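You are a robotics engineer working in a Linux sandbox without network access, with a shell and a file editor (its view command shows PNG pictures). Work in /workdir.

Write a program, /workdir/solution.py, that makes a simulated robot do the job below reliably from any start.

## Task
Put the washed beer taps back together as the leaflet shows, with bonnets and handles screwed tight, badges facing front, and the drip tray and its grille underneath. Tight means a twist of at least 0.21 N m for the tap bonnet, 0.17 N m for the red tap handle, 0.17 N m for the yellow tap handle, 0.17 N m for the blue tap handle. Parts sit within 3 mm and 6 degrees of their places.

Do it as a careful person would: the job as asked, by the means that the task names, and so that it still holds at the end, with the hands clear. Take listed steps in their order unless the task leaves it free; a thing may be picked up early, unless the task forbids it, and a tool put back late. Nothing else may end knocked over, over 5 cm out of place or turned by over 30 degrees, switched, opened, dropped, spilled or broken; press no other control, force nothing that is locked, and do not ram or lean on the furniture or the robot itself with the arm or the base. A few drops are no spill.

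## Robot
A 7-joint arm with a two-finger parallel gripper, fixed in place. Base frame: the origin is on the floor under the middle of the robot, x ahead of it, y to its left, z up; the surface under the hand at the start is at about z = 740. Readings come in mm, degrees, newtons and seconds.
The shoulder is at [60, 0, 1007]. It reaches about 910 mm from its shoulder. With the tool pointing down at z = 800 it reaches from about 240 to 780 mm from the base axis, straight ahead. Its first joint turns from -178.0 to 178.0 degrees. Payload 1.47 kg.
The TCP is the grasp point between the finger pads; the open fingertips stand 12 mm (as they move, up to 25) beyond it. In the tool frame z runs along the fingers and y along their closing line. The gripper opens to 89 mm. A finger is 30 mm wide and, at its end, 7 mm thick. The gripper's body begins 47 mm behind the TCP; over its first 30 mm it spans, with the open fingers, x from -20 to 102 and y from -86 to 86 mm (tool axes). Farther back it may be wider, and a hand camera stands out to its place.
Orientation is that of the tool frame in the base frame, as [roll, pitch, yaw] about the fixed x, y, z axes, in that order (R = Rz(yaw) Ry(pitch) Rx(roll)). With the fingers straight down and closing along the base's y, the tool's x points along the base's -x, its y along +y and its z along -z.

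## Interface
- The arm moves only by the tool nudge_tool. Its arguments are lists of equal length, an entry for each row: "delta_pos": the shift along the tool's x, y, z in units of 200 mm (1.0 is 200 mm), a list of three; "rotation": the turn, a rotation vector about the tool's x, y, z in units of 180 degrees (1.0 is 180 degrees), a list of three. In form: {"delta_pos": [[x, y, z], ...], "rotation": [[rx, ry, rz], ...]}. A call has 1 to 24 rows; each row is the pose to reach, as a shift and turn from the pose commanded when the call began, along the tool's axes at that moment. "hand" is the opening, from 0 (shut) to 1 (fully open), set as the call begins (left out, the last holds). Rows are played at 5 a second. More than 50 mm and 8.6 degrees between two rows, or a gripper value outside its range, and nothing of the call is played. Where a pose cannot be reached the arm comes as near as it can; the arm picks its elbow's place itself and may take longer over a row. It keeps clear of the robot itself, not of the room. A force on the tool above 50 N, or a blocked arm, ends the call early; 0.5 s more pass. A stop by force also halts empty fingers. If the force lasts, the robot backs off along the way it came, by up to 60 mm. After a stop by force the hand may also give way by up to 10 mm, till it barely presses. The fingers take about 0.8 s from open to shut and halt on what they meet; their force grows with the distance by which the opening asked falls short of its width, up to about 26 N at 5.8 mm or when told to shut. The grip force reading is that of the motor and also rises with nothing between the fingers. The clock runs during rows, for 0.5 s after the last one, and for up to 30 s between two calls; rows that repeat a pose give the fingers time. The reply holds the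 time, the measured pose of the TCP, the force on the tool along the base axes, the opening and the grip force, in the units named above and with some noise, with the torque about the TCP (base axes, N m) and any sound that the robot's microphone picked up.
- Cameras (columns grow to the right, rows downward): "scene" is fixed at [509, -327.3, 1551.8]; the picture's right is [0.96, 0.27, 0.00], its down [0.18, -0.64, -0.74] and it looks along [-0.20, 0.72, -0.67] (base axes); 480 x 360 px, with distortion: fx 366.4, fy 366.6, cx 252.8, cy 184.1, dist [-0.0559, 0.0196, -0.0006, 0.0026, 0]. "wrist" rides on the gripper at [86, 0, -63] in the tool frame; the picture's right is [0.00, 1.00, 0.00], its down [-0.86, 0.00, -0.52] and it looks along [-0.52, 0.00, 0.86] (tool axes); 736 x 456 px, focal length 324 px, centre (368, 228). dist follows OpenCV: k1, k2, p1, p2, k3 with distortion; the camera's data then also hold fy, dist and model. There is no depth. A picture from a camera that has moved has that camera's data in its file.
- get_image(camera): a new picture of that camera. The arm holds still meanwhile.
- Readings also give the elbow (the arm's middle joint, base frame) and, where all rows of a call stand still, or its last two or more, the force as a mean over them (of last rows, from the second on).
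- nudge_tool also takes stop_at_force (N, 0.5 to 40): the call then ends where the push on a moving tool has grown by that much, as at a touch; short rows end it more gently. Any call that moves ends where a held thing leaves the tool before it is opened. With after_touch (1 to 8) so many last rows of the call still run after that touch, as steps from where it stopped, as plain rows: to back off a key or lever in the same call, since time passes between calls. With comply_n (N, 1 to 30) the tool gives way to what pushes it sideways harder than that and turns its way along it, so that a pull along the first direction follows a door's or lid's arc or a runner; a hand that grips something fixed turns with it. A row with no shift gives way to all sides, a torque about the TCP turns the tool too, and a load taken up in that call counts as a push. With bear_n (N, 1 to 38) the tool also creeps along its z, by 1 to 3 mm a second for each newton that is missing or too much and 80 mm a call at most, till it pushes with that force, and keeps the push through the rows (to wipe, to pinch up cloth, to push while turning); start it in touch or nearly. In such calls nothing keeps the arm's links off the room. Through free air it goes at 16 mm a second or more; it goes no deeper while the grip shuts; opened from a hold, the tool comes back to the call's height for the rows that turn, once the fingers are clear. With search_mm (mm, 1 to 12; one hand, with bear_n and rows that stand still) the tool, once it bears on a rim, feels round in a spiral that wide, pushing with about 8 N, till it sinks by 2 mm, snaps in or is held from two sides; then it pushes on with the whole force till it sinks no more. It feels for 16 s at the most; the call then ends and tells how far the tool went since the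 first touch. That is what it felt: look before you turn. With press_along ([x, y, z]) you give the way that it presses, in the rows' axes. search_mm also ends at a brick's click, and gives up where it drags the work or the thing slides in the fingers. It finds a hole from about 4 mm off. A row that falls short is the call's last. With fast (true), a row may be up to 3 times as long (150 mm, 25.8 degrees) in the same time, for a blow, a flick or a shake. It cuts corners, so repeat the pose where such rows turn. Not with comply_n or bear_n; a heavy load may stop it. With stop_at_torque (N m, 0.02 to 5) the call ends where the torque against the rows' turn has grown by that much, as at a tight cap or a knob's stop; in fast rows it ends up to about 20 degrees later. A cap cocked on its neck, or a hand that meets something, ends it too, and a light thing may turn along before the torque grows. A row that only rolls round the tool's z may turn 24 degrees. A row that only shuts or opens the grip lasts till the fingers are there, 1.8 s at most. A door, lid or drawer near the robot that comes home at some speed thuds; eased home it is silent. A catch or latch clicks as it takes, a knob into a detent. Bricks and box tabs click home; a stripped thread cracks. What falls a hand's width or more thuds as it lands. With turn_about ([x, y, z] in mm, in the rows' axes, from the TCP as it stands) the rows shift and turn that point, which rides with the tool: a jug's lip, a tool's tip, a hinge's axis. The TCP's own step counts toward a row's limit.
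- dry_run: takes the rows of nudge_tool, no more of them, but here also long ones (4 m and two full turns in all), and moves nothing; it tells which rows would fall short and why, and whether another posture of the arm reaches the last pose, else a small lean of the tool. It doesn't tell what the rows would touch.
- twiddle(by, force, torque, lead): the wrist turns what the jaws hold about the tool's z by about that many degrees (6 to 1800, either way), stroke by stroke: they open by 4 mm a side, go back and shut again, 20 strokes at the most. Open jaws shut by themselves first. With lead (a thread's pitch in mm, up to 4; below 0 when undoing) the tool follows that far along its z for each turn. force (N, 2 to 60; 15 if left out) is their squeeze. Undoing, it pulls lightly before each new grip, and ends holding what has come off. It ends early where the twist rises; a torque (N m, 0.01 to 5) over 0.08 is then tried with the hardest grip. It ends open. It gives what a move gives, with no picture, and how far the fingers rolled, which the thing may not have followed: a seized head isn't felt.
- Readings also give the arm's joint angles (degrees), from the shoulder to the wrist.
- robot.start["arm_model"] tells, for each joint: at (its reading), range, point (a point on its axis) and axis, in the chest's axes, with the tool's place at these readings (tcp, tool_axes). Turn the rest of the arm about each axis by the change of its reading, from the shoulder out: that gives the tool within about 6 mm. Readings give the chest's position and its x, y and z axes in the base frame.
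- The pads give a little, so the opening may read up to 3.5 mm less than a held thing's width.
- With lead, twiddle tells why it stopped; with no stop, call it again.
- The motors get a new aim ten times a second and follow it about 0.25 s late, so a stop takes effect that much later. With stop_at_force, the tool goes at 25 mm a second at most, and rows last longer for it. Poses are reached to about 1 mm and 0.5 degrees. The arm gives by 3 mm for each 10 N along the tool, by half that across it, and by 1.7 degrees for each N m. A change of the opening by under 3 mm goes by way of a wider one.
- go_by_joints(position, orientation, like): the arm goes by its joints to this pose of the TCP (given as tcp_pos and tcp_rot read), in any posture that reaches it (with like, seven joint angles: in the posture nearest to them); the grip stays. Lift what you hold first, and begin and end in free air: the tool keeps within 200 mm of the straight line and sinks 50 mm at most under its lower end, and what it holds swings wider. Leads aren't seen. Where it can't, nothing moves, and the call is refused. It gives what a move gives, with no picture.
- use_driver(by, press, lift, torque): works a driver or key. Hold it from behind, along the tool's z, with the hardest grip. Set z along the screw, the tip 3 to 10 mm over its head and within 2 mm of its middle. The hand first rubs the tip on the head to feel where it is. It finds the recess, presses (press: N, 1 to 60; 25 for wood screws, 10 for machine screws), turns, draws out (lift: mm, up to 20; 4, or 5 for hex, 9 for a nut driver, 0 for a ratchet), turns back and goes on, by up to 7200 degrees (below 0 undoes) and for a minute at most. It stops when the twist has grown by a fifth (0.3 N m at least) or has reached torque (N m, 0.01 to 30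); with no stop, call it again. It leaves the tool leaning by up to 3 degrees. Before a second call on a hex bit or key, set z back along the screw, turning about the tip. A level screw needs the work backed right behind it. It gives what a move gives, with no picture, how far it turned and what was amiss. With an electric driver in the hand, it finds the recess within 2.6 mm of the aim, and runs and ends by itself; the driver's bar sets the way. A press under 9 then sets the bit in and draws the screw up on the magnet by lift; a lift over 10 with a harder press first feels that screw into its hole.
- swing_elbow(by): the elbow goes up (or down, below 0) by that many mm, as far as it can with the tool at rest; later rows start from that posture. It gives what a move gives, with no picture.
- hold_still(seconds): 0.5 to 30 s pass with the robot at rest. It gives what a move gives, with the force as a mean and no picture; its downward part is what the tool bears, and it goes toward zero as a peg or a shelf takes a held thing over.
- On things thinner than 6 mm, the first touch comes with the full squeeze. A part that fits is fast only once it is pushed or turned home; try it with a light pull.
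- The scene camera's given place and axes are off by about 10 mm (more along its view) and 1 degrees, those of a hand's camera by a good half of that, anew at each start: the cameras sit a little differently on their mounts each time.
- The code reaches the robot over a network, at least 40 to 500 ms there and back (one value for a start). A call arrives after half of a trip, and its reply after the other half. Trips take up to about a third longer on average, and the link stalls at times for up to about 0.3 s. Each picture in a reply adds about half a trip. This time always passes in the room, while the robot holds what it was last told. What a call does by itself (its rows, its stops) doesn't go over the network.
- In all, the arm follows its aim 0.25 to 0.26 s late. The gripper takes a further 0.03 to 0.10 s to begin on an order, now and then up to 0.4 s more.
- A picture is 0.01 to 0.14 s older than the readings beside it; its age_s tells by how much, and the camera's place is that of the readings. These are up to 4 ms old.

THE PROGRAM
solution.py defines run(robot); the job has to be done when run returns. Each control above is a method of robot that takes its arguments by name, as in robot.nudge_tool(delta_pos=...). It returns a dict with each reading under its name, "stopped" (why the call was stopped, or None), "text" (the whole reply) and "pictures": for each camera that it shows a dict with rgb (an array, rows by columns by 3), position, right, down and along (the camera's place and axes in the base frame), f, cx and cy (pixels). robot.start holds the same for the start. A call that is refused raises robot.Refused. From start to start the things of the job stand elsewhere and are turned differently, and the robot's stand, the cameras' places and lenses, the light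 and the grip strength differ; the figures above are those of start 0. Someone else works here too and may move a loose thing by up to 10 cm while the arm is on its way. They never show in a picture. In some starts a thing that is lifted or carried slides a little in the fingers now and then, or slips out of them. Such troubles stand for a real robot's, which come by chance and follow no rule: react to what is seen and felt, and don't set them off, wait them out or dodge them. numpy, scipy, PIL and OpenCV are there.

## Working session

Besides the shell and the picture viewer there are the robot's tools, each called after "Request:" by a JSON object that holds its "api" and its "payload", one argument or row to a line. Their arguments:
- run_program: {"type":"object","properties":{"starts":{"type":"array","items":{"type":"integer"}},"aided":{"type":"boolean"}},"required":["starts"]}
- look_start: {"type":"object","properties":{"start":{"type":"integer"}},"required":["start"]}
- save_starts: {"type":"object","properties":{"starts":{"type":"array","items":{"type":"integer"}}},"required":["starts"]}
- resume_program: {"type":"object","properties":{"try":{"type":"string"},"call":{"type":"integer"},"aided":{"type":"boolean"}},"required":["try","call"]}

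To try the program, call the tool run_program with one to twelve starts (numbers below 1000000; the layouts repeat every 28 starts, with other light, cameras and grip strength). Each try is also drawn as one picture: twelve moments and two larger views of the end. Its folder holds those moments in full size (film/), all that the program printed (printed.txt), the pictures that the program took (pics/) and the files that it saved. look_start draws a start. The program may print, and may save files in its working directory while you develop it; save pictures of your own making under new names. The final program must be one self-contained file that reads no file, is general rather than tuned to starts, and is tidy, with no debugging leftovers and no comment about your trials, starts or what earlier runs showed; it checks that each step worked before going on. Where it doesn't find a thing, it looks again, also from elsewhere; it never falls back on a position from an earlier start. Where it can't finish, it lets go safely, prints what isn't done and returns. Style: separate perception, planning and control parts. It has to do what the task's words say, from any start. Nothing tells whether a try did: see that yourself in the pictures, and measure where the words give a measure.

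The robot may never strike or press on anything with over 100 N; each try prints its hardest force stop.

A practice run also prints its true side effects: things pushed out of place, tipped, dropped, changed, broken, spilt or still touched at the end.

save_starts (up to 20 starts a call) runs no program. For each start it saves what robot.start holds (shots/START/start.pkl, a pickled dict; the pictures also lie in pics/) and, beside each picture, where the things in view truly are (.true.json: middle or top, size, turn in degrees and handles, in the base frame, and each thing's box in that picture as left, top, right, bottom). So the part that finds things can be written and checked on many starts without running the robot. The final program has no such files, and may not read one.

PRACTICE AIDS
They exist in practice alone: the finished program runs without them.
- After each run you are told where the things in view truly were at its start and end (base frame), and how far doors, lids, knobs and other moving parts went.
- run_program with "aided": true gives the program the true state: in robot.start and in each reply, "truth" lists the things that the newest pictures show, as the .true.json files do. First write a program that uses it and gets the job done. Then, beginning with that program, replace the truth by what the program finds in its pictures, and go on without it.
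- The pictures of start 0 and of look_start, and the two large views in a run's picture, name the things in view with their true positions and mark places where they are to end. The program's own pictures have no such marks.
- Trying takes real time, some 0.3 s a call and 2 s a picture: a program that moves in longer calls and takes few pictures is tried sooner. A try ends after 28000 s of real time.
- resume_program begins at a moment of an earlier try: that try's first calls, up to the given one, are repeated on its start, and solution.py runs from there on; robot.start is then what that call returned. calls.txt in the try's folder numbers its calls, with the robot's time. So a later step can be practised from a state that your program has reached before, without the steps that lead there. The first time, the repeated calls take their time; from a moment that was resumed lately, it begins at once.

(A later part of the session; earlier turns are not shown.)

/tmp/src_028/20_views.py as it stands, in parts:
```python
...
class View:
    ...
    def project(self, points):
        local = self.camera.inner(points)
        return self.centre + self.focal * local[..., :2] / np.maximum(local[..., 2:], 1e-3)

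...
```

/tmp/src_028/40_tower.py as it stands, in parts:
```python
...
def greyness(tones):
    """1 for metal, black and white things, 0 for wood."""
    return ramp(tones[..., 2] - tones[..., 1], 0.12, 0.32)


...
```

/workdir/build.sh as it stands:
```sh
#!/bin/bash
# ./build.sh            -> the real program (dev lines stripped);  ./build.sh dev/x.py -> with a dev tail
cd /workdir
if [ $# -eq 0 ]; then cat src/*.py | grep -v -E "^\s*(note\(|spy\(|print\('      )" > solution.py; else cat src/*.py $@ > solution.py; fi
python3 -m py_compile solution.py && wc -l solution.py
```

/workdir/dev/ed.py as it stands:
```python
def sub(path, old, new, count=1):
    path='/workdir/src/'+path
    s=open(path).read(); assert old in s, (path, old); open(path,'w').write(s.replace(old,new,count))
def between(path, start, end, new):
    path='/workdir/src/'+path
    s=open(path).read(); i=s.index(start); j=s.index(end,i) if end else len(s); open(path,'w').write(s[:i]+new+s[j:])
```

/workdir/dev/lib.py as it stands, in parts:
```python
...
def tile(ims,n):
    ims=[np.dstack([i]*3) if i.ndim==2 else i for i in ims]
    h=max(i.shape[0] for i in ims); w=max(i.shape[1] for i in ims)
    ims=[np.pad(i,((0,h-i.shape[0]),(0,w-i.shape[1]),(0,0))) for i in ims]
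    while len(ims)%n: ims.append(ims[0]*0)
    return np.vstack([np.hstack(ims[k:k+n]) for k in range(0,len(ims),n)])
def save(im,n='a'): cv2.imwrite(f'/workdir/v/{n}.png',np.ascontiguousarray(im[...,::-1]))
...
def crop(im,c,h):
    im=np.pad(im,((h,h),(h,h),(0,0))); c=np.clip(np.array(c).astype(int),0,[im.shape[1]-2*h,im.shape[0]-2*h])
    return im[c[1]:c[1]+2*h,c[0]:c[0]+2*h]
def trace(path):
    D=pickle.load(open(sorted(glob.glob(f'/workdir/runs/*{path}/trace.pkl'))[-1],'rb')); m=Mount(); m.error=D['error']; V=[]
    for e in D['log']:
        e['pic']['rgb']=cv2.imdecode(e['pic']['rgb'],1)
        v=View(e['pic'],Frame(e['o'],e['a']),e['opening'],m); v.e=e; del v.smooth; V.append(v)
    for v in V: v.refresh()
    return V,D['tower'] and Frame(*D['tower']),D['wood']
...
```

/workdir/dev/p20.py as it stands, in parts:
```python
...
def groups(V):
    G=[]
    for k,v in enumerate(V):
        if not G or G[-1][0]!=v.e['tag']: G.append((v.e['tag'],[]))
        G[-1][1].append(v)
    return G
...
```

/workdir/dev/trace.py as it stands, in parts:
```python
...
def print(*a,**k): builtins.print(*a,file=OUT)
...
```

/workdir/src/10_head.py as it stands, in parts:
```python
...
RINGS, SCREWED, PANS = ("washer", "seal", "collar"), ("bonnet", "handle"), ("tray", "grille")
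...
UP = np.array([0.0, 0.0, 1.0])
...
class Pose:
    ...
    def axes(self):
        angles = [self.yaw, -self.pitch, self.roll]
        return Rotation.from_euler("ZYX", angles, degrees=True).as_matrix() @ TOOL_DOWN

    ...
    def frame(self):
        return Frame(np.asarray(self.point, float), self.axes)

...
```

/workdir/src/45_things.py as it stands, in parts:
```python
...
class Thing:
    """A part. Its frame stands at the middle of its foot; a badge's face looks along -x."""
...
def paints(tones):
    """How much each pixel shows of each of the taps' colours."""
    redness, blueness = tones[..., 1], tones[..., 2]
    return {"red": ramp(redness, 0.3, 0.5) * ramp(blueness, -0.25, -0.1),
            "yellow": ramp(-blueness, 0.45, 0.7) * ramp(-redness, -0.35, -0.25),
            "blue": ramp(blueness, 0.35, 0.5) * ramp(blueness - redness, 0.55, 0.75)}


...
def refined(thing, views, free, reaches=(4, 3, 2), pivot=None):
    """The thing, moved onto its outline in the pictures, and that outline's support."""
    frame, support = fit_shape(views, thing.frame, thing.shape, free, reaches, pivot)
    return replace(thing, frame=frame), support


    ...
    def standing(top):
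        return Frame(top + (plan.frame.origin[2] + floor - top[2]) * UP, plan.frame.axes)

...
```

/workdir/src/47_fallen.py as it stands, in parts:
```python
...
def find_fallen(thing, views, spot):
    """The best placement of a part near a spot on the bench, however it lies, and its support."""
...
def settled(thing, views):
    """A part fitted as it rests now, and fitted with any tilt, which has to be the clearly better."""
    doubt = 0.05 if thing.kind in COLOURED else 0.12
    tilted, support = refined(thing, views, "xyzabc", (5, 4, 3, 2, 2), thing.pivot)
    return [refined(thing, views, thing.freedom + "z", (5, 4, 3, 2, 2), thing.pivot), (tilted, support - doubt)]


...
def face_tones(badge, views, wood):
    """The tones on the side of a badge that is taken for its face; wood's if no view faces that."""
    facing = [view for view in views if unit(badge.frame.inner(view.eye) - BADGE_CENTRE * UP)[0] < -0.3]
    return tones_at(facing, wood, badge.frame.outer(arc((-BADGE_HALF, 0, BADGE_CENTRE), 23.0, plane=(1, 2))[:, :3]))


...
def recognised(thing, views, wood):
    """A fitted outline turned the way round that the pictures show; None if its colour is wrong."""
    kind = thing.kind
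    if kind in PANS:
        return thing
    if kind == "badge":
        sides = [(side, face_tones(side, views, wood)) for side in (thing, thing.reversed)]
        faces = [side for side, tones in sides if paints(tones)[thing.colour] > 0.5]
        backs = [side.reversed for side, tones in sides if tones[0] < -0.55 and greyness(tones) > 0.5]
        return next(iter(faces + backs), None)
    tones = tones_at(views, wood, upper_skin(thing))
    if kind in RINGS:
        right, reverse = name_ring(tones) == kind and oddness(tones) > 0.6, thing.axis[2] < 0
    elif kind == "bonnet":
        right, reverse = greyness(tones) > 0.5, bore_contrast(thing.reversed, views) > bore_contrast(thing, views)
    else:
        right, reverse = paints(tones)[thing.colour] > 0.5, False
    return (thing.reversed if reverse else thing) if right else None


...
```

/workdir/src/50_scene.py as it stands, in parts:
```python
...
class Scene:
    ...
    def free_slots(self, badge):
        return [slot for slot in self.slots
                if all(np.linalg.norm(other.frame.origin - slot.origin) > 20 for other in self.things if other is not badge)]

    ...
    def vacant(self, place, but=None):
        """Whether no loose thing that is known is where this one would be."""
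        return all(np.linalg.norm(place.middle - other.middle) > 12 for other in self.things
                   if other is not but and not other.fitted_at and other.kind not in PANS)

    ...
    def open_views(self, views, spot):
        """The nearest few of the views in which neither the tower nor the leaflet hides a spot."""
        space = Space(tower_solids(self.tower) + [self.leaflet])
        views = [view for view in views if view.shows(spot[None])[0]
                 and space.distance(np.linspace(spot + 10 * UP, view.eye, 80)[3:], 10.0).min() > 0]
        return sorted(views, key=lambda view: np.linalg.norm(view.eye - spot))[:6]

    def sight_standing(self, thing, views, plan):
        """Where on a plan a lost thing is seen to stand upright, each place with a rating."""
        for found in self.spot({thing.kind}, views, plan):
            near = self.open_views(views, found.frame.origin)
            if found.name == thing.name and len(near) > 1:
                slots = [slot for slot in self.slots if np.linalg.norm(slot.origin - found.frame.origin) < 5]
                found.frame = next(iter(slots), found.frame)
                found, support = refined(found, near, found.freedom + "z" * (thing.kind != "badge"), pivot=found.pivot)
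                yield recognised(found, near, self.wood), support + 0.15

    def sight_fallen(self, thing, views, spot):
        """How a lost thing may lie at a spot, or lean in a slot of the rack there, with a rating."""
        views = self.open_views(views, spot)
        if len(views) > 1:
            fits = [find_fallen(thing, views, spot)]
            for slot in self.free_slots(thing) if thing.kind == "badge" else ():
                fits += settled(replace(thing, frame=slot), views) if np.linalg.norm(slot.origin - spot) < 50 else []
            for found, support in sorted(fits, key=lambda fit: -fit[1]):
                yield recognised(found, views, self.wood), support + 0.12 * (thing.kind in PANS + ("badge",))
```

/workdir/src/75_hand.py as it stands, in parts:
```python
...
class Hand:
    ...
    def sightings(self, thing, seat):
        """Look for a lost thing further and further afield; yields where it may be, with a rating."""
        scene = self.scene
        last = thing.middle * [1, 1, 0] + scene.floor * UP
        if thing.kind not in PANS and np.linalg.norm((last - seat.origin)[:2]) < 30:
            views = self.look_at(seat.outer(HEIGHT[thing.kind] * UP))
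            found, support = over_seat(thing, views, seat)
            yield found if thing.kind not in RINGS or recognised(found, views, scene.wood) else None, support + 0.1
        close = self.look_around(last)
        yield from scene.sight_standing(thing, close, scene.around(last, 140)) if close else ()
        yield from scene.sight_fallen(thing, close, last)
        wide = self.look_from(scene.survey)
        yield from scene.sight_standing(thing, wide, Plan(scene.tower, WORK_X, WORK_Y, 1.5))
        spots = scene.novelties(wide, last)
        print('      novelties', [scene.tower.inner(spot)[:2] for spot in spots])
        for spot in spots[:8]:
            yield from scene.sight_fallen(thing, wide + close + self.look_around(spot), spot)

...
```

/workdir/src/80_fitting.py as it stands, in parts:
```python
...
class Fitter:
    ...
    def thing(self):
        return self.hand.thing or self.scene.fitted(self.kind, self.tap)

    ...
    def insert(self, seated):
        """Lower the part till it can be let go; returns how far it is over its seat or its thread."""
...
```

```bash
cd /workdir; cat /tmp/a.txt /tmp/b.txt | sed 's/np.float64//g' | cut -c1-190
```

```text
112 red badge [-148.   31.   11.] 90 stand [] fallen [(0.8, 87, 0.83)] off [(None, 0.4)] 35s
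112 seal [-257.  -41.    8.] 180 stand [(0.5, 0, 1.14)] fallen [(0.4, 0, 0.99)] off [(None, 0.4)] 13s
112 bonnet [-172.  -45.   15.] 90 stand [] fallen [(0.8, 89, 0.76)] off [(None, 0.3)] 21s
112 collar [-263.  -62.   13.] 90 stand [] fallen [(0.2, 89, 0.95)] off [(None, 0.8)] 21s
112 blue badge [-39. -28. 204.] 64 stand [] fallen [(None, 0.45)] off [(None, 0.43)] 53s
115 blue badge [-75. 149.  13.] 78 stand [] fallen [(0.8, 76, 0.77)] off [(None, 0.42)] 46s
115 seal [-226. -298.    4.] 0 stand [(0.5, 0, 1.15), (77.4, 0, 1.15)] fallen [(0.5, 0, 1.0)] off [(77.4, 13, 0.87)] 17s
115 collar [-183.  -94.    9.] 90 stand [(2.3, 0, 0.72)] fallen [(0.4, 89, 1.0)] off [(None, 0.81)] 16s
115 red badge [-75. 149.  13.] 78 stand [] fallen [(4.2, 86, 0.58)] off [(None, 0.39)] 49s
118 red badge [-263.  283.    6.] 90 stand [] fallen [(None, 0.83)] off [(None, 0.44)] 52s
118 collar [-42. -55.  11.] 0 stand [] fallen [(0.4, 0, 0.82)] off [(None, 0.48)] 17s
118 collar [-133. -283.    6.] 0 stand [(0.3, 0, 0.95)] fallen [(0.4, 0, 0.89)] off [(None, 0.3)] 13s
118 yellow badge [-153.  216.    6.] 90 stand [] fallen [(1.6, 89, 0.75)] off [(None, 0.44)] 44s
124 seal [-128. -154.    4.] 0 stand [(1.7, 0, 1.15)] fallen [(1.5, 0, 1.0)] off [(None, 0.45)] 14s
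124 bonnet [-137.   38.   20.] 0 stand [] fallen [(0.8, 0, 0.8)] off [(None, 0.36)] 20s
124 collar [-170.  -63.    8.] 17 stand [] fallen [(1.1, 16, 0.7)] off [(None, 0.77)] 14s
124 red badge [-73. 226.  15.] 95 stand [] fallen [(1.8, 96, 0.64)] off [(None, 0.37)] 48s
127 red badge [-47. 161.  18.] 101 stand [] fallen [(2.7, 103, 0.66)] off [(None, 0.41)] 62s
127 seal [-161. -240.    4.] 0 stand [(0.7, 0, 1.13), (56.3, 0, 1.14)] fallen [(0.6, 0, 0.99)] off [(None, 0.38)] 16s
127 red handle [-176.   90.   13.] 92 stand [] fallen [(0.5, 87, 0.63)] off [(None, 0.32)] 40s
127 bonnet [-215.  -58.   19.] 180 stand [] fallen [(0.9, 180, 0.75)] off [(110.7, 89, 0.68)] 25s
127 collar [-201. -154.    6.] 0 stand [(0.5, 0, 0.9)] fallen [(0.7, 0, 0.79)] off [(None, 0.26)] 21s
127 blue badge [-270.   85.   21.] 104 stand [] fallen [(2.7, 101, 0.61)] off [(None, 0.39)] 52s
133 red badge [-39. 143.  20.] 89 stand [] fallen [(3.4, 89, 0.63)] off [(None, 0.4)] 45s
133 washer [-141.   43.   10.] 0 stand [(0.5, 0, 1.12)] fallen [(0.5, 0, 0.94)] off [(120.6, 89, 0.58)] 16s
133 collar [-184.  -82.    6.] 0 stand [(1.2, 0, 0.88)] fallen [(0.8, 0, 0.73)] off [(None, 0.39)] 19s
```

```bash
cd /workdir; python3 - <<'E'
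exec(open('dev/ed.py').read())
between('50_scene.py','    def sight_standing','','''    def sight_standing(self, thing, views, plan):
        """Sightings of a lost thing at the places on a plan where one like it seems to stand."""
        for found in self.spot({thing.kind}, views, plan):
            if found.name == thing.name and self.vacant(found):
                yield from self.sight(thing, views, found.frame.origin * [1, 1, 0] + self.floor * UP, found)

    def sight(self, thing, views, spot, standing=None):
        """The ways in which a lost thing may be at a spot, each with a rating, the best first."""
        views = self.open_views(views, spot)
        if len(views) < 2:
            return
        slots = [slot for slot in self.free_slots(thing) if thing.kind == "badge" and np.linalg.norm(slot.origin - spot) < 50]
        fits = [find_fallen(thing, views, spot)] + [fit for slot in slots for fit in settled(replace(thing, frame=slot), views)]
        if standing:
            found, support = refined(standing, views, standing.freedom + "z", pivot=standing.pivot)
            fits.append((found, support + 0.1 * (not slots)))
        for found, support in sorted(fits, key=lambda fit: -fit[1]):
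            yield recognised(found, views, self.wood), support + 0.12 * (thing.kind in PANS + ("badge",))


''')
sub('75_hand.py','scene.sight_fallen(thing, close','scene.sight(thing, close')
sub('75_hand.py','scene.sight_fallen(thing, wide','scene.sight(thing, wide')
E
cat > dev/p38.py <<'E'
import sys; sys.path.insert(0,'dev')
from lib import *
from p20 import groups
V,T,w=trace('027_start118'); G=groups(V)
for i,(tag,g) in enumerate(G):
    if tag=='close red badge':
        t=[t for v in g for t in v.e['truth'] if 'red' in t['name'] and 'badge' in t['name']][0]
        spot=np.array([*t['centre'][:2],T.origin[2]])
        th,s=find_fallen(Thing('badge',T,'red'),g,spot); print(s,th.frame.axes[2])
        for side in (th,th.reversed): x=face_tones(side,g,w); print(x,paints(x),greyness(x))
        save(tile([crop(v.rgb,v.project(spot),90) for v in g],3))
E
python3 dev/p38.py; cat /tmp/a.txt /tmp/b.txt | sed 's/np.float64//g' | cut -c1-190 | grep -E "^(121|136|133)"
```

```text
0.6703786191536748 [1. 0. 0.]
[0. 0. 0.] {'red': np.float32(0.0), 'yellow': np.float32(0.0), 'blue': np.float32(0.0)} 0.0
[-0.37  0.4   0.21] {'red': np.float32(0.50448895), 'yellow': np.float32(0.0), 'blue': np.float32(0.0)} 0.0
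121 red badge [-113. -165.    6.] 90 stand [] fallen [(1.6, 89, 0.85)] off [(None, 0.39)] 44s
133 red badge [-39. 143.  20.] 89 stand [] fallen [(3.4, 89, 0.63)] off [(None, 0.4)] 45s
133 washer [-141.   43.   10.] 0 stand [(0.5, 0, 1.12)] fallen [(0.5, 0, 0.94)] off [(120.6, 89, 0.58)] 16s
133 collar [-184.  -82.    6.] 0 stand [(1.2, 0, 0.88)] fallen [(0.8, 0, 0.73)] off [(None, 0.39)] 19s
136 yellow badge [-95. 127.  21.] 88 stand [] fallen [(1.8, 89, 0.75)] off [(None, 0.38)] 44s
136 collar [-144.  -64.   11.] 0 stand [(1.0, 0, 1.13)] fallen [(0.4, 0, 0.99)] off [(None, 0.55)] 22s
```

View /workdir/v/a.png

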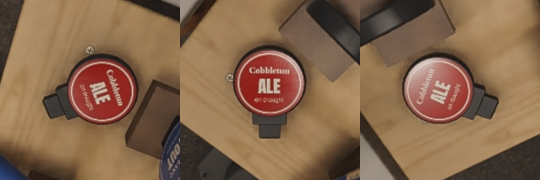

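```bash
cd /workdir; sed -i 's/if paints(tones)\[thing.colour\] > 0.5\]/if paints(tones)[thing.colour] > 0.1]/; s/right, reverse = paints(tones)\[thing.colour\] > 0.5, False/right, reverse = paints(tones)[thing.colour] > 0.1, False/' src/47_fallen.py; kill -- -$(cat /tmp/bash_jobs.1000/14c516180a48/pid) 2>/dev/null; ./build.sh dev/trace.py
```

```text
2581 solution.py
```

Request:
{"api": "run_program", "payload": {
  "starts": [1,4,21,112,121,124,135,138],
  "aided": true
}}

```text
start 1: the program ran to its end; ended at 1265 s after 616 calls; force stops 0; side effects: none; picture: runs/032_start1/film.png
truly, at the start (base frame, mm): ball washer middle [387.0, 207.0, 745.0], turned 84.0 degrees; seal ring middle [405.0, 263.0, 744.0], turned 82.0 degrees; brass collar middle [580.0, 231.0, 746.0], turned 139.0 degrees; red badge middle [171.0, 641.0, 785.0], turned -45.0 degrees; ball washer middle [563.0, 450.0, 745.0], turned 120.0 degrees; seal ring middle [454.0, 184.0, 744.0], turned -59.0 degrees; brass collar middle [522.0, 518.0, 746.0], turned 24.0 degrees; yellow badge middle [228.0, 698.0, 785.0], turned -45.0 degrees; ball washer middle [445.0, 87.0, 745.0], turned 97.0 degrees; seal ring middle [150.0, 500.0, 744.0], turned 168.0 degrees; brass collar middle [647.0, 249.0, 746.0], turned -130.0 degrees; blue badge middle [115.0, 585.0, 785.0], turned -45.0 degrees; drip tray middle [266.0, 351.0, 752.0], turned -51.0 degrees; drip grille middle [664.0, 332.0, 751.0], turned -45.0 degrees; tap bonnet middle [521.0, 337.0, 755.0], turned 147.0 degrees; red tap handle middle [282.0, 641.0, 796.0], turned 134.0 degrees
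truly, at the end (base frame, mm): brass collar middle [434.0, 419.0, 977.0], turned 137.0 degrees; red badge middle [377.0, 577.0, 993.0], turned -46.0 degrees; brass collar middle [326.0, 527.0, 977.0], turned 24.0 degrees; yellow badge middle [431.0, 524.0, 993.0], turned -45.0 degrees; brass collar middle [381.0, 472.0, 977.0], turned -116.0 degrees; blue badge middle [485.0, 470.0, 993.0], turned -45.0 degrees; drip tray middle [356.0, 448.0, 757.0], turned -45.0 degrees; drip grille middle [357.0, 449.0, 770.0], turned -45.0 degrees; tap bonnet middle [327.0, 526.0, 956.0], turned -145.0 degrees; red tap handle middle [327.0, 526.0, 1025.0], turned 138.0 degrees; tap bonnet middle [380.0, 472.0, 956.0], turned -119.0 degrees; yellow tap handle middle [380.0, 472.0, 1025.0], turned 86.0 degrees; tap bonnet middle [434.0, 419.0, 956.0], turned -161.0 degrees; blue tap handle middle [434.0, 419.0, 1025.0], turned 123.0 degrees; handle rest middle [282.0, 641.0, 754.0], turned -46.0 degrees; badge rest middle [171.0, 642.0, 750.0], turned 45.0 degrees

start 4: the program ran to its end; ended at 1907 s after 929 calls; force stops 0; side effects: none; picture: runs/032_start4/film.png
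truly, at the start (base frame, mm): ball washer middle [586.0, 25.0, 745.0], turned -134.0 degrees; seal ring middle [483.0, -241.0, 744.0], turned -79.0 degrees; brass collar middle [393.0, -87.0, 746.0], turned -58.0 degrees; red badge middle [484.0, 431.0, 785.0], turned -85.0 degrees; ball washer middle [620.0, -247.0, 745.0], turned 50.0 degrees; seal ring middle [307.0, -71.0, 744.0], turned 168.0 degrees; brass collar middle [466.0, -5.0, 746.0], turned -122.0 degrees; yellow badge middle [564.0, 438.0, 785.0], turned -85.0 degrees; ball washer middle [413.0, -134.0, 745.0], turned 43.0 degrees; seal ring middle [419.0, -20.0, 744.0], turned 40.0 degrees; brass collar middle [435.0, -223.0, 746.0], turned -151.0 degrees; blue badge middle [405.0, 425.0, 785.0], turned -85.0 degrees; drip tray middle [383.0, 160.0, 752.0], turned -88.0 degrees; drip grille middle [652.0, -103.0, 751.0], turned -90.0 degrees; tap bonnet middle [546.0, -23.0, 755.0], turned 55.0 degrees; red tap handle middle [410.0, 344.0, 796.0], turned 147.0 degrees
truly, at the end (base frame, mm): brass collar middle [553.0, 166.0, 977.0], turned -60.0 degrees; red badge middle [625.0, 241.0, 993.0], turned -90.0 degrees; seal ring middle [307.0, -71.0, 744.0], turned 168.0 degrees; brass collar middle [466.0, -5.0, 746.0], turned -122.0 degrees; yellow badge middle [625.0, 165.0, 993.0], turned -90.0 degrees; brass collar middle [553.0, 89.0, 977.0], turned -150.0 degrees; blue badge middle [625.0, 89.0, 993.0], turned -90.0 degrees; drip tray middle [519.0, 160.0, 763.0], turned -90.0 degrees; drip grille middle [520.0, 177.0, 775.0], turned -90.0 degrees; tap bonnet middle [546.0, -23.0, 755.0], turned 55.0 degrees; red tap handle middle [410.0, 344.0, 796.0], turned 147.0 degrees; tap bonnet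 middle [553.0, 89.0, 956.0], turned 106.0 degrees; yellow tap handle middle [553.0, 165.0, 1025.0], turned 122.0 degrees; tap bonnet middle [553.0, 165.0, 956.0], turned -173.0 degrees; blue tap handle middle [553.0, 89.0, 1025.0], turned 63.0 degrees; handle rest middle [422.0, 326.0, 754.0], turned -88.0 degrees

start 21: the program ran to its end; ended at 2234 s after 1141 calls; force stops 0; side effects: none; picture: runs/032_start21/film.png
truly, at the start (base frame, mm): ball washer middle [254.0, -405.0, 745.0], turned 25.0 degrees; seal ring middle [200.0, -519.0, 744.0], turned -17.0 degrees; brass collar middle [390.0, -274.0, 746.0], turned -29.0 degrees; red badge middle [704.0, -4.0, 785.0], turned -140.0 degrees; ball washer middle [365.0, -573.0, 745.0], turned -108.0 degrees; seal ring middle [284.0, -312.0, 744.0], turned 33.0 degrees; brass collar middle [339.0, -240.0, 746.0], turned -31.0 degrees; yellow badge middle [755.0, -66.0, 785.0], turned -140.0 degrees; ball washer middle [317.0, -426.0, 745.0], turned 170.0 degrees; seal ring middle [317.0, -548.0, 744.0], turned 51.0 degrees; brass collar middle [629.0, -444.0, 746.0], turned 73.0 degrees; blue badge middle [652.0, 57.0, 785.0], turned -140.0 degrees; drip tray middle [503.0, -152.0, 752.0], turned -138.0 degrees; drip grille middle [508.0, -543.0, 751.0], turned -128.0 degrees; tap bonnet middle [401.0, -386.0, 755.0], turned 16.0 degrees; red tap handle middle [700.0, -127.0, 796.0], turned 45.0 degrees
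truly, at the end (base frame, mm): ball washer middle [632.0, -221.0, 955.0], turned 57.0 degrees; seal ring middle [200.0, -519.0, 744.0], turned -17.0 degrees; brass collar middle [525.0, -329.0, 977.0], turned -25.0 degrees; red badge middle [683.0, -271.0, 993.0], turned -134.0 degrees; brass collar middle [579.0, -275.0, 977.0], turned -30.0 degrees; yellow badge middle [630.0, -325.0, 993.0], turned -135.0 degrees; brass collar middle [629.0, -444.0, 746.0], turned 73.0 degrees; blue badge middle [576.0, -379.0, 993.0], turned -135.0 degrees; drip tray middle [552.0, -250.0, 757.0], turned -135.0 degrees; drip grille middle [551.0, -249.0, 775.0], turned -135.0 degrees; tap bonnet middle [525.0, -328.0, 956.0], turned 26.0 degrees; red tap handle middle [699.0, -126.0, 796.0], turned 45.0 degrees; tap bonnet middle [578.0, -274.0, 956.0], turned -92.0 degrees; yellow tap handle middle [578.0, -274.0, 1025.0], turned 67.0 degrees; tap bonnet middle [271.0, -421.0, 755.0], turned -21.0 degrees; blue tap handle middle [525.0, -328.0, 1025.0], turned 31.0 degrees

start 112: the program ran to its end; ended at 1031 s after 471 calls; force stops 0; side effects: none; picture: runs/032_start112/film.png
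truly, at the start (base frame, mm): ball washer middle [440.0, 317.0, 745.0], turned 11.0 degrees; seal ring middle [511.0, 457.0, 744.0], turned -159.0 degrees; brass collar middle [361.0, 174.0, 746.0], turned -163.0 degrees; red badge middle [86.0, 649.0, 785.0], turned -46.0 degrees; ball washer middle [478.0, 433.0, 745.0], turned 169.0 degrees; seal ring middle [341.0, 216.0, 744.0], turned -75.0 degrees; brass collar middle [389.0, 72.0, 746.0], turned -39.0 degrees; yellow badge middle [144.0, 704.0, 785.0], turned -46.0 degrees; ball washer middle [280.0, 197.0, 745.0], turned -133.0 degrees; seal ring middle [462.0, 514.0, 744.0], turned -165.0 degrees; brass collar middle [456.0, 266.0, 746.0], turned 18.0 degrees; blue badge middle [29.0, 594.0, 785.0], turned -46.0 degrees; drip tray middle [186.0, 345.0, 752.0], turned -41.0 degrees; drip grille middle [559.0, 308.0, 751.0], turned -41.0 degrees; tap bonnet middle [387.0, 265.0, 755.0], turned 136.0 degrees; red tap handle middle [182.0, 586.0, 796.0], turned -173.0 degrees
truly, at the end (base frame, mm): brass collar middle [364.0, 419.0, 977.0], turned -157.0 degrees; red badge middle [307.0, 577.0, 993.0], turned -45.0 degrees; brass collar middle [309.0, 473.0, 977.0], turned -36.0 degrees; yellow badge middle [360.0, 524.0, 993.0], turned -45.0 degrees; brass collar middle [256.0, 527.0, 977.0], turned 17.0 degrees; blue badge middle [415.0, 470.0, 993.0], turned -45.0 degrees; drip tray middle [286.0, 448.0, 757.0], turned -45.0 degrees; drip grille middle [286.0, 448.0, 770.0], turned -45.0 degrees; tap bonnet middle [363.0, 419.0, 956.0], turned 134.0 degrees; red tap handle middle [256.0, 526.0, 1025.0], turned -173.0 degrees; tap bonnet middle [256.0, 526.0, 956.0], turned 152.0 degrees; yellow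 tap handle middle [310.0, 472.0, 1025.0], turned -111.0 degrees; tap bonnet middle [310.0, 472.0, 956.0], turned -132.0 degrees; blue tap handle middle [363.0, 419.0, 1025.0], turned 118.0 degrees; handle rest middle [182.0, 567.0, 754.0], turned -42.0 degrees; badge rest middle [87.0, 649.0, 750.0], turned 44.0 degrees

start 121: the program ran to its end; ended at 980 s after 470 calls; force stops 0; side effects: none; picture: runs/032_start121/film.png
truly, at the start (base frame, mm): ball washer middle [603.0, -153.0, 745.0], turned 63.0 degrees; seal ring middle [473.0, -233.0, 744.0], turned 18.0 degrees; brass collar middle [544.0, -201.0, 746.0], turned 69.0 degrees; red badge middle [575.0, 326.0, 785.0], turned -88.0 degrees; ball washer middle [700.0, -400.0, 745.0], turned 71.0 degrees; seal ring middle [509.0, -281.0, 744.0], turned 148.0 degrees; brass collar middle [479.0, -358.0, 746.0], turned 40.0 degrees; yellow badge middle [655.0, 329.0, 785.0], turned -88.0 degrees; ball washer middle [478.0, -173.0, 745.0], turned -135.0 degrees; seal ring middle [560.0, -150.0, 744.0], turned -78.0 degrees; brass collar middle [545.0, -367.0, 746.0], turned 95.0 degrees; blue badge middle [495.0, 323.0, 785.0], turned -88.0 degrees; drip tray middle [459.0, -28.0, 752.0], turned -92.0 degrees; drip grille middle [786.0, -231.0, 751.0], turned -94.0 degrees; tap bonnet middle [666.0, -165.0, 755.0], turned 67.0 degrees; red tap handle middle [527.0, 192.0, 796.0], turned 129.0 degrees
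truly, at the end (base frame, mm): brass collar middle [654.0, 15.0, 977.0], turned 71.0 degrees; red badge middle [725.0, 92.0, 993.0], turned -90.0 degrees; brass collar middle [653.0, -60.0, 977.0], turned 44.0 degrees; yellow badge middle [725.0, 16.0, 993.0], turned -90.0 degrees; brass collar middle [653.0, 91.0, 977.0], turned 90.0 degrees; blue badge middle [725.0, -61.0, 993.0], turned -90.0 degrees; drip tray middle [619.0, 14.0, 757.0], turned -90.0 degrees; drip grille middle [619.0, 14.0, 770.0], turned -90.0 degrees; tap bonnet middle [653.0, 91.0, 956.0], turned 102.0 degrees; red tap handle middle [653.0, 91.0, 1025.0], turned 132.0 degrees; tap bonnet middle [653.0, -61.0, 956.0], turned 116.0 degrees; yellow tap handle middle [653.0, 15.0, 1025.0], turned 101.0 degrees; tap bonnet middle [653.0, 15.0, 956.0], turned -146.0 degrees; blue tap handle middle [653.0, -61.0, 1025.0], turned 93.0 degrees; handle rest middle [538.0, 181.0, 754.0], turned -75.0 degrees; badge rest middle [574.0, 326.0, 750.0], turned 3.0 degrees

start 124: the program ran to its end; ended at 1013 s after 480 calls; force stops 0; side effects: none; picture: runs/032_start124/film.png
truly, at the start (base frame, mm): ball washer middle [364.0, 304.0, 745.0], turned 135.0 degrees; seal ring middle [551.0, 110.0, 744.0], turned 7.0 degrees; brass collar middle [434.0, 182.0, 746.0], turned -141.0 degrees; red badge middle [78.0, 639.0, 785.0], turned -35.0 degrees; ball washer middle [123.0, 303.0, 745.0], turned 137.0 degrees; brass collar middle [317.0, 232.0, 746.0], turned -176.0 degrees; yellow badge middle [123.0, 705.0, 785.0], turned -35.0 degrees; ball washer middle [513.0, 183.0, 745.0], turned 29.0 degrees; seal ring middle [567.0, 175.0, 744.0], turned -5.0 degrees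; brass collar middle [358.0, 135.0, 746.0], turned -23.0 degrees; blue badge middle [32.0, 574.0, 785.0], turned -35.0 degrees; drip tray middle [208.0, 354.0, 752.0], turned -54.0 degrees; drip grille middle [607.0, 346.0, 751.0], turned -61.0 degrees; tap bonnet middle [411.0, 347.0, 755.0], turned 130.0 degrees; red tap handle middle [145.0, 554.0, 796.0], turned 147.0 degrees; tap bonnet middle [403.0, 249.0, 755.0], turned 150.0 degrees
truly, at the end (base frame, mm): brass collar middle [256.0, 526.0, 977.0], turned -142.0 degrees; red badge middle [307.0, 577.0, 993.0], turned -45.0 degrees; brass collar middle [363.0, 419.0, 977.0], turned -173.0 degrees; yellow badge middle [361.0, 524.0, 993.0], turned -46.0 degrees; brass collar middle [310.0, 473.0, 977.0], turned -23.0 degrees; blue badge middle [415.0, 469.0, 993.0], turned -46.0 degrees; drip tray middle [286.0, 448.0, 757.0], turned -45.0 degrees; drip grille middle [285.0, 448.0, 770.0], turned -45.0 degrees; tap bonnet middle [256.0, 526.0, 956.0], turned -69.0 degrees; red tap handle middle [256.0, 526.0, 1025.0], turned 146.0 degrees; tap bonnet middle [363.0, 419.0, 956.0], turned 164.0 degrees; yellow tap handle middle [310.0, 472.0, 1025.0], turned 138.0 degrees; tap bonnet middle [310.0, 472.0, 956.0], turned -122.0 degrees; blue tap handle middle [363.0, 419.0, 1025.0], turned 131.0 degrees; handle rest middle [145.0, 553.0, 754.0], turned -33.0 degrees; badge rest middle [78.0, 639.0, 750.0], turned 55.0 degrees

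start 135: the program ran to its end; ended at 1310 s after 598 calls; force stops 0; side effects: none; picture: runs/032_start135/film.png
truly, at the start (base frame, mm): ball washer middle [61.0, -623.0, 745.0], turned -54.0 degrees; seal ring middle [284.0, -555.0, 744.0], turned 42.0 degrees; brass collar middle [304.0, -518.0, 746.0], turned 66.0 degrees; red badge middle [641.0, -192.0, 785.0], turned -134.0 degrees; ball washer middle [236.0, -599.0, 745.0], turned -48.0 degrees; seal ring middle [128.0, -691.0, 744.0], turned 159.0 degrees; brass collar middle [341.0, -578.0, 746.0], turned -47.0 degrees; yellow badge middle [698.0, -247.0, 785.0], turned -134.0 degrees; ball washer middle [183.0, -640.0, 745.0], turned -125.0 degrees; seal ring middle [217.0, -517.0, 744.0], turned 110.0 degrees; blue badge middle [583.0, -136.0, 785.0], turned -134.0 degrees; drip tray middle [396.0, -370.0, 752.0], turned -144.0 degrees; drip grille middle [376.0, -778.0, 751.0], turned -134.0 degrees; tap bonnet middle [398.0, -596.0, 755.0], turned 41.0 degrees; red tap handle middle [556.0, -287.0, 796.0], turned 50.0 degrees; tap bonnet middle [281.0, -632.0, 755.0], turned 71.0 degrees
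truly, at the end (base frame, mm): brass collar middle [455.0, -541.0, 977.0], turned 61.0 degrees; red badge middle [612.0, -484.0, 993.0], turned -133.0 degrees; brass collar middle [507.0, -487.0, 977.0], turned -44.0 degrees; yellow badge middle [559.0, -537.0, 993.0], turned -134.0 degrees; brass collar middle [562.0, -433.0, 977.0], turned 88.0 degrees; blue badge middle [583.0, -136.0, 785.0], turned -134.0 degrees; drip tray middle [483.0, -463.0, 757.0], turned -135.0 degrees; drip grille middle [484.0, -464.0, 770.0], turned -135.0 degrees; tap bonnet middle [561.0, -433.0, 956.0], turned 46.0 degrees; red tap handle middle [561.0, -433.0, 1025.0], turned 31.0 degrees; tap bonnet middle [454.0, -540.0, 956.0], turned 56.0 degrees; yellow tap handle middle [508.0, -487.0, 1025.0], turned 27.0 degrees; tap bonnet middle [508.0, -487.0, 956.0], turned 115.0 degrees; blue tap handle middle [454.0, -540.0, 1025.0], turned 23.0 degrees; handle rest middle [556.0, -287.0, 754.0], turned -130.0 degrees; badge rest middle [641.0, -191.0, 750.0], turned -44.0 degrees

start 138: the program ran to its end; ended at 1242 s after 503 calls; force stops 0; side effects: none; picture: runs/032_start138/film.png
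truly, at the start (base frame, mm): ball washer middle [495.0, -85.0, 745.0], turned -140.0 degrees; seal ring middle [404.0, 163.0, 744.0], turned 114.0 degrees; brass collar middle [679.0, -234.0, 746.0], turned 59.0 degrees; red badge middle [690.0, 479.0, 785.0], turned -90.0 degrees; ball washer middle [500.0, -156.0, 745.0], turned 133.0 degrees; seal ring middle [441.0, -185.0, 744.0], turned 55.0 degrees; brass collar middle [539.0, -105.0, 746.0], turned 29.0 degrees; yellow badge middle [770.0, 479.0, 785.0], turned -90.0 degrees; ball washer middle [436.0, -36.0, 745.0], turned 12.0 degrees; seal ring middle [493.0, -236.0, 744.0], turned 94.0 degrees; brass collar middle [560.0, -149.0, 746.0], turned -77.0 degrees; blue badge middle [610.0, 478.0, 785.0], turned -90.0 degrees; drip tray middle [485.0, 182.0, 752.0], turned -93.0 degrees; drip grille middle [758.0, -147.0, 751.0], turned -93.0 degrees; tap bonnet middle [569.0, 11.0, 755.0], turned 60.0 degrees; red tap handle middle [616.0, 337.0, 796.0], turned 88.0 degrees
truly, at the end (base frame, mm): brass collar middle [653.0, 90.0, 977.0], turned 58.0 degrees; red badge middle [725.0, 241.0, 993.0], turned -88.0 degrees; brass collar middle [654.0, 165.0, 977.0], turned 24.0 degrees; yellow badge middle [725.0, 166.0, 993.0], turned -90.0 degrees; brass collar middle [653.0, 241.0, 977.0], turned -75.0 degrees; blue badge middle [725.0, 90.0, 993.0], turned -90.0 degrees; drip tray middle [619.0, 166.0, 757.0], turned -90.0 degrees; drip grille middle [619.0, 167.0, 770.0], turned -90.0 degrees; tap bonnet middle [653.0, 241.0, 956.0], turned 69.0 degrees; red tap handle middle [653.0, 241.0, 1025.0], turned 65.0 degrees; tap bonnet middle [653.0, 89.0, 956.0], turned 80.0 degrees; yellow tap handle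 middle [653.0, 165.0, 1025.0], turned -171.0 degrees; tap bonnet middle [653.0, 165.0, 956.0], turned -129.0 degrees; blue tap handle middle [653.0, 89.0, 1025.0], turned 143.0 degrees; handle rest middle [615.0, 336.0, 754.0], turned -92.0 degrees
```

```bash
cd /workdir; cat > dev/bad.sh <<'E'
#!/bin/bash
# bad.sh RUN START : only the unusual lines
grep -E "TROUBLE|catches|sighting|novelties|found|again|in fingers|inspect|SOUND|Not done|All parts|CRASH|Error|^[a-z]+ [a-z]+ cpu|grille end|pushed" runs/$1_start$2/log.txt | sed -E 's/ +/ /g; s/ F \[[^]]*\]//; s/ in row [0-9]+: the.*//; s/ Tz -?[0-9.]+//; s/np.float64//g; s/array//g' | awk '/ cpu /{h=$0; next} {if(h){print h; h=""} print}' | cut -c1-${3:-150}
E
chmod +x dev/bad.sh; for s in 1 112 121 124 138; do echo "=== $s"; dev/bad.sh 032 $s; done
```

```text
=== 1
badge red cpu 41
 in fingers ((-2.0), (2.9999999999999973)) 0.30 0.44
 [16] 116s catches at 10.6 off [-0.1 1.1] turn 0 w 57.5 24.1
 [16] 119s catches at 11.2 off [-0.7 1. ] turn 0 w 57.5 23.5
 [16] 122s catches at 11.2 off [-0.3 0.9] turn 0 w 57.5 24.0
 [16] 124s catches at 10.6 off [0.6 2. ] turn 0 w 57.5 23.7
 [16] 127s catches at 13.0 off [ 0. -4.2] turn 0 w 57.5 23.8
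 [16] 130s catches at 11.2 off [1.1 0.5] turn 3 w 57.5 24.0
 [16] 133s catches at 11.7 off [-0.6 0.6] turn -3 w 57.5 23.5
 [16] 136s catches at 12.6 off [ 1.3 -1. ] turn 0 w 57.5 24.0
 [16] 139s catches at 13.4 off [-1.5 0.2] turn 0 w 57.5 24.0
 [16] 142s catches at 12.2 off [-0.2 4. ] turn 0 w 57.5 24.2
 [16] 144s catches at 12.8 off [ 1. -3.2] turn 0 w 57.5 23.3
 [16] 147s catches at 13.3 off [-1.5 -1.8] turn 6 w 57.5 23.9
badge blue cpu 43
 [18] 177s catches at 11.1 off [0.4 0.4] turn 0 w 57.5 24.5
washer blue cpu 44
 [20] 202s catches at 46.1 off [1. 0.2] turn 0 w 18.8 24.9
 [20] 205s catches at 46.3 off [ 1.1 -0.3] turn 0 w 18.8 25.0
washer red cpu 71
 [48] 620s catches at 46.5 off [ 1.4 -0. ] turn 0 w 18.9 24.8
seal red cpu 74
 [50] 649s catches at 35.7 off [ 1. -0.2] turn 0 w 18.5 25.1
collar red cpu 77
 again [-0.2 0.1 0. ] 0.68
 [59] 810s TROUBLE it slipped out of the fingers at [ 3.5 -188.2 164.5] w 0.0 18.1
 sighting None 0.54
 sighting (([ 89.2, -146.4, 8. ]), ([0., 0., 1.]), True) 0.81
 [73] 881s found [ 89.2 -146.4 8. ] axis [0. 0. 1.] w 89.0 0.1 
collar red cpu 102
 SOUND 923s out of reach, approached as far as the arm can: row 22 (row 22: the arm would meet the robot's body; short by 18.0 mm and 3.0 degrees)
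 [74] 923s TROUBLE a move ended 193 mm short at [-236.9 -0.1 388.8] w 19.0 24.8 
 again [0.6 0.9 0. ] 0.67
collar red cpu 114
 again [0.1 0. 0. ] 0.67
 in fingers ((6.0), (14.999999999999998)) 0.08 0.77
 [86] 990s catches at 25.7 off [-1.1 1.3] turn 0 w 18.6 24.6
 [87] 998s inspect collar [ 0. 0. -1.4] support 0.53 w 25.8 0.1 
tray holder cpu 122
 again [ 0.4 -0.5 0. ] 0.79
 [101] 1203s pushed [-167.4 0.8 34.4] w 0.1 20.4
grille holder cpu 125
 [104] 1241s grille end at 2.1 w 14.1 0.0
 [104] 1250s grille end at 2.1 w 14.1 0.1
All parts are in place, and the bonnets and handles are tight.
=== 112
badge blue cpu 41
 [16] 113s catches at 14.1 off [ 1.1 -0.1] turn 0 w 57.8 27.8
seal blue cpu 46
 [22] 191s catches at 35.6 off [-0.1 -0.5] turn 0 w 18.3 27.8
 [22] 194s catches at 36.7 off [ 0.2 -0.5] turn 0 w 18.3 27.9
 [23] 200s inspect seal [0. 0. 1.] support 0.77 w 25.5 0.1 
seal red cpu 77
 [46] 602s TROUBLE the fingers met something on their way down to it at [ 62.5 -80.7 34. ] w 25.6 0.0
 sighting (([ 64.8, -78.5, 4.3]), ([0., 0., 1.]), True) 1.10
 [50] 624s found [ 64.8 -78.5 4.3] axis [0. 0. 1.] w 88.7 0.1 
tray holder cpu 110
 [68] 973s pushed [-167.6 -0.2 35.9] w 0.1 23.0
grille holder cpu 111
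 [71] 1008s grille end at 1.4 w 13.7 0.1
 [71] 1016s grille end at 1.6 w 13.7 0.6
All parts are in place, and the bonnets and handles are tight.
=== 121
collar blue cpu 46
 in fingers ((4.0), (2.9999999999999973)) 0.05 0.73
bonnet yellow cpu 53
 [42] 463s catches at 4.2 off [-1.1 0.1] turn 0 w 28.8 21.3
tray holder cpu 69
 [74] 920s pushed [-168.1 -0.7 35.6] w 0.0 18.1
grille holder cpu 71
 [77] 954s grille end at 1.5 w 13.9 0.0
 [77] 962s grille end at 1.7 w 13.9 0.1
All parts are in place, and the bonnets and handles are tight.
=== 124
seal blue cpu 49
 again [-2.4 -1.8 0. ] 0.10
 [24] 189s TROUBLE it is no longer where it was at [-103.5 -412.6 174.1] w 88.2 0.1 
 sighting (([-127.5, -442.6, 5.2]), ([0., 0., 1.]), True) 1.10
 [28] 202s found [-127.5 -442.6 5.2] axis [0. 0. 1.] w 88.2 0.0 
tray holder cpu 83
 [73] 948s pushed [-167.1 0.9 36.4] w 0.0 22.9
grille holder cpu 83
 [76] 985s grille end at 1.3 w 14.2 0.0
 [76] 994s grille end at 1.1 w 14.2 0.0
All parts are in place, and the bonnets and handles are tight.
=== 138
badge blue cpu 39
 [17] 162s catches at 11.1 off [ 0. -0.4] turn 0 w 57.8 20.5
 [17] 165s catches at 11.0 off [ 0.1 -0.4] turn 0 w 57.8 20.7
 [17] 169s catches at 10.9 off [ 0. -0.6] turn 0 w 57.8 20.7
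 [17] 172s catches at 13.9 off [0.4 3.8] turn 0 w 57.8 20.5
 [17] 176s catches at 11.1 off [-0.1 -1.5] turn 0 w 57.8 20.2
 [17] 179s catches at 11.5 off [ 0.1 -1.7] turn 3 w 57.8 20.5
washer blue cpu 42
 [19] 212s catches at 44.9 off [0.1 0.4] turn 0 w 19.0 20.6
bonnet yellow cpu 55
 again [ 0.1 -0.8 0. ] 0.56
 [41] 569s catches at 24.2 off [-0.4 -0.1] turn 0 w 29.6 20.9
 [41] 573s catches at 22.6 off [-0.3 -0.1] turn 0 w 29.6 20.3
 [41] 576s catches at 25.0 off [0.2 0.3] turn 0 w 29.6 20.8
 [41] 580s catches at 24.1 off [-0.4 -0.2] turn 0 w 29.6 21.4
 [41] 583s catches at 25.3 off [0.4 0. ] turn 0 w 29.6 20.9
 [41] 586s catches at 26.1 off [0.9 1.6] turn 0 w 29.1 20.7
seal red cpu 60
 [51] 748s catches at 34.3 off [0.3 0.2] turn 0 w 18.5 20.9
tray holder cpu 68
 [68] 1098s TROUBLE it slipped out of the fingers at [-284. 18.4 68.9] w 0.3 16.8
 sighting (([-241.3, 16.4, 10.7]), ([0., 0., 1.]), True) 1.01
 [72] 1114s found [-241.3 16.4 10.7] axis [0. 0. 1.] w 88.2 0.0 
tray holder cpu 95
 [74] 1174s pushed [-168.1 -0.4 36.1] w 0.2 17.3
grille holder cpu 96
 [77] 1215s grille end at 2.3 w 14.1 0.0
 [77] 1225s grille end at 2.7 w 14.1 0.1
All parts are in place, and the bonnets and handles are tight.
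```

```bash
cd /workdir; for s in 4 135; do echo "=== $s"; dev/bad.sh 032 $s 130| awk '/catches/{n++; if(n>4) next} !/catches/{n=0} {print}' | head -${N:-75}; done
```

```text
=== 4
washer blue cpu 42
 SOUND 164s heard: thud, thud
 [18] 164s TROUBLE it slipped out of the fingers at [-70.9 -77. 303.1] w 0.0 21.2
 sighting (([-72. , -76. , 214.5]), ([0., 0., 1.]), True) 0.62
 sighting (([-56.9, -86.7, 7.3]), ([-1. , 0.1, 0.2]), True) 0.74
 [24] 202s found [-56.9 -86.7 7.3] axis [-1. 0.1 0.2] w 88.7 0.0 
washer blue cpu 51
 [26] 226s catches at 46.5 off [ 0.6 -0.3] turn 0 w 18.5 28.0
 [26] 229s catches at 46.6 off [ 0.3 -0.6] turn 0 w 18.5 27.2
 [26] 231s catches at 46.1 off [-0.1 0.5] turn 0 w 18.5 28.3
 [26] 234s catches at 48.3 off [2.6 0.8] turn 0 w 18.5 27.6
seal yellow cpu 70
 [44] 526s catches at 36.0 off [ 0.1 -0.9] turn 0 w 19.1 27.8
washer red cpu 76
 [52] 649s TROUBLE it is out of reach at [-72.1 0.1 300.4] w 26.4 0.0 
tray holder cpu 78
 [59] 740s catches at 5.2 off [-0.7 -0.5] turn 0 w 3.0 25.7
 [59] 744s catches at 5.5 off [ 0.2 -1.2] turn 0 w 3.0 25.5
 [59] 748s catches at 5.8 off [-0.8 0.6] turn 0 w 3.0 25.1
 [59] 752s catches at 5.5 off [ 1.1 -0.6] turn 0 w 3.0 25.9
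 [59] 797s TROUBLE it does not go in at [-177.1 -1. 43.5] w 2.7 25.4
 again [-0.8 -0.1 0. ] 0.58
tray holder cpu 80
 in fingers ((0.0), (0.0)) 0.46 0.46
 again [-1.3 0.5 0. ] 0.53
tray holder cpu 82
 in fingers ((4.0), (0.0)) 0.34 0.60
 [72] 883s catches at 4.2 off [-0.7 0.3] turn 0 w 3.1 25.4
 [72] 886s catches at 4.5 off [1.6 0. ] turn 0 w 3.1 25.1
 [72] 890s catches at 4.5 off [-1.1 -0.5] turn 0 w 3.1 25.1
 [72] 894s catches at 4.6 off [1.7 0.7] turn 0 w 3.1 25.5
 [72] 938s TROUBLE it does not go in at [-177.4 1.1 45. ] w 3.1 25.3
 in fingers ((0.0), (2.9999999999999973)) 0.43 0.59
 again [ 0.2 -1.1 0. ] 0.56
tray holder cpu 85
 [79] 986s catches at 4.8 off [-1.5 0. ] turn 0 w 2.9 25.2
 [79] 989s catches at 5.2 off [-0.6 -0.4] turn 0 w 2.9 25.6
 [79] 993s catches at 4.9 off [-0.6 0.1] turn 0 w 2.9 25.0
 [79] 996s catches at 5.6 off [2.8 0.3] turn 0 w 2.9 25.6
 [79] 1042s TROUBLE it does not go in at [-178.1 1.9 42.7] w 2.6 24.9
 in fingers ((1.0), (2.9999999999999973)) 0.49 0.68
 again [-2.2 -1.1 0. ] 0.56
tray holder cpu 88
 again [-0.2 -0.3 0. ] 0.60
 [89] 1099s TROUBLE it slipped out of the fingers at [-171.5 -382.1 74.3] w 0.1 21.6
 sighting (([-152.7, -357.9, 12.3]), ([0., 0., 1.]), True) 0.73
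 [93] 1112s found [-152.7 -357.9 12.3] axis [0. 0. 1.] w 88.8 0.1 
tray holder cpu 113
 [95] 1157s catches at 5.1 off [ 0.7 -1.6] turn 0 w 2.8 25.6
 [95] 1161s catches at 5.1 off [ 0.8 -1.1] turn 0 w 2.8 25.6
 [95] 1165s catches at 5.0 off [-0.5 -0.4] turn 0 w 2.8 25.5
 [95] 1169s catches at 5.4 off [2.2 0.5] turn 0 w 2.8 25.7
 [95] 1214s TROUBLE it does not go in at [-177.3 -0.7 42.4] w 2.8 25.9
 SOUND 1220s heard: thud
 [96] 1220s TROUBLE it slipped out of the fingers at [-322.4 -63. 170.4] w 0.0 22.3
 sighting (([-205.7, -35.4, 11.3]), ([0., 0., 1.]), True) 0.83
 [100] 1234s found [-205.7 -35.4 11.3] axis [0. 0. 1.] w 88.8 0.1 
tray holder cpu 134
 again [-1.3 -1.3 0. ] 0.65
 [106] 1304s pushed [-167.3 0.3 34.7] w 0.0 22.9
grille holder cpu 136
 [109] 1337s grille end at 11.0 w 14.0 0.1
 [109] 1340s catches at 11.7 off [-0.5 -0.8] turn 0 w 5.2 26.8
 [109] 1342s catches at 11.7 off [ 0.3 -0. ] turn 0 w 5.2 26.4
 [109] 1345s catches at 11.8 off [-0.2 -0.1] turn 0 w 5.2 26.5
 [109] 1348s catches at 11.9 off [0.5 0.1] turn 0 w 5.2 27.1
 [109] 1390s grille end at 27.0 w 13.9 0.1
 [109] 1390s TROUBLE it does not lie level in the tray at [-123.9 87.9 76.3] w 13.9 0.1
 novelties [([-106.8, -2.1]), ([-53.5, -43.6]), ([-11.1, -1. ]), ([-139.6, 170.4]), ([-275.9, 161.8]), ([-134.7, 267.4]), ([-212.9
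 sighting (([-101.8, -18.3, 29.4]), ([0., 0., 1.]), True) 0.67
 [122] 1466s found [-101.8 -18.3 29.4] axis [0. 0. 1.] w 88.8 0.0 
grille holder cpu 193
 again [-1.3 1.8 0. ] 0.57
 [127] 1548s TROUBLE the fingers met something on their way down to it at [-121.2 -105.4 54.7] w 23.2 0.1
 novelties [([-105.9, -3. ]), ([-12.8, 0.7]), ([-139.5, 170. ]), ([-275.8, 161.5]), ([-134.4, 268. ]), ([-212.8, 260.3]), ([-45. ,
=== 135
badge blue cpu 44
 [24] 157s TROUBLE the fingers met something on their way down to it at [-275.4 302.1 71.5] w 68.3 0.1 
 sighting None 0.82
 sighting None 0.72
 sighting None 0.48
 sighting (([-266.9, 292.3, 51.9]), ([0.7, 0.7, 0.3]), True) 0.94
 [38] 223s found [-266.9 292.3 51.9] axis [0.7 0.7 0.3] w 88.7 0.0 
badge blue cpu 73
 [38] 223s TROUBLE it is out of reach at [-197.1 -160.2 327.7] w 88.7 0.0 
bonnet blue cpu 81
 again [-0.3 2. 0. ] 0.10
 [49] 343s TROUBLE it is no longer where it was at [-131.6 -283.3 183.9] w 88.9 0.1 
 sighting (([-124.9, -348.5, 14.7]), ([0., 0., 1.]), True) 0.72
 [53] 357s found [-124.9 -348.5 14.7] axis [0. 0. 1.] w 88.9 0.1 
tray holder cpu 128
 again [-0.1 0. 0. ] 0.58
 [105] 1247s pushed [-167.6 -0.6 35.8] w 0.1 17.8
grille holder cpu 130
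 [108] 1284s grille end at 1.2 w 14.1 0.0
 [108] 1294s grille end at 1.2 w 14.1 0.0
Not done: the badge (blue), because it is out of reach.
```

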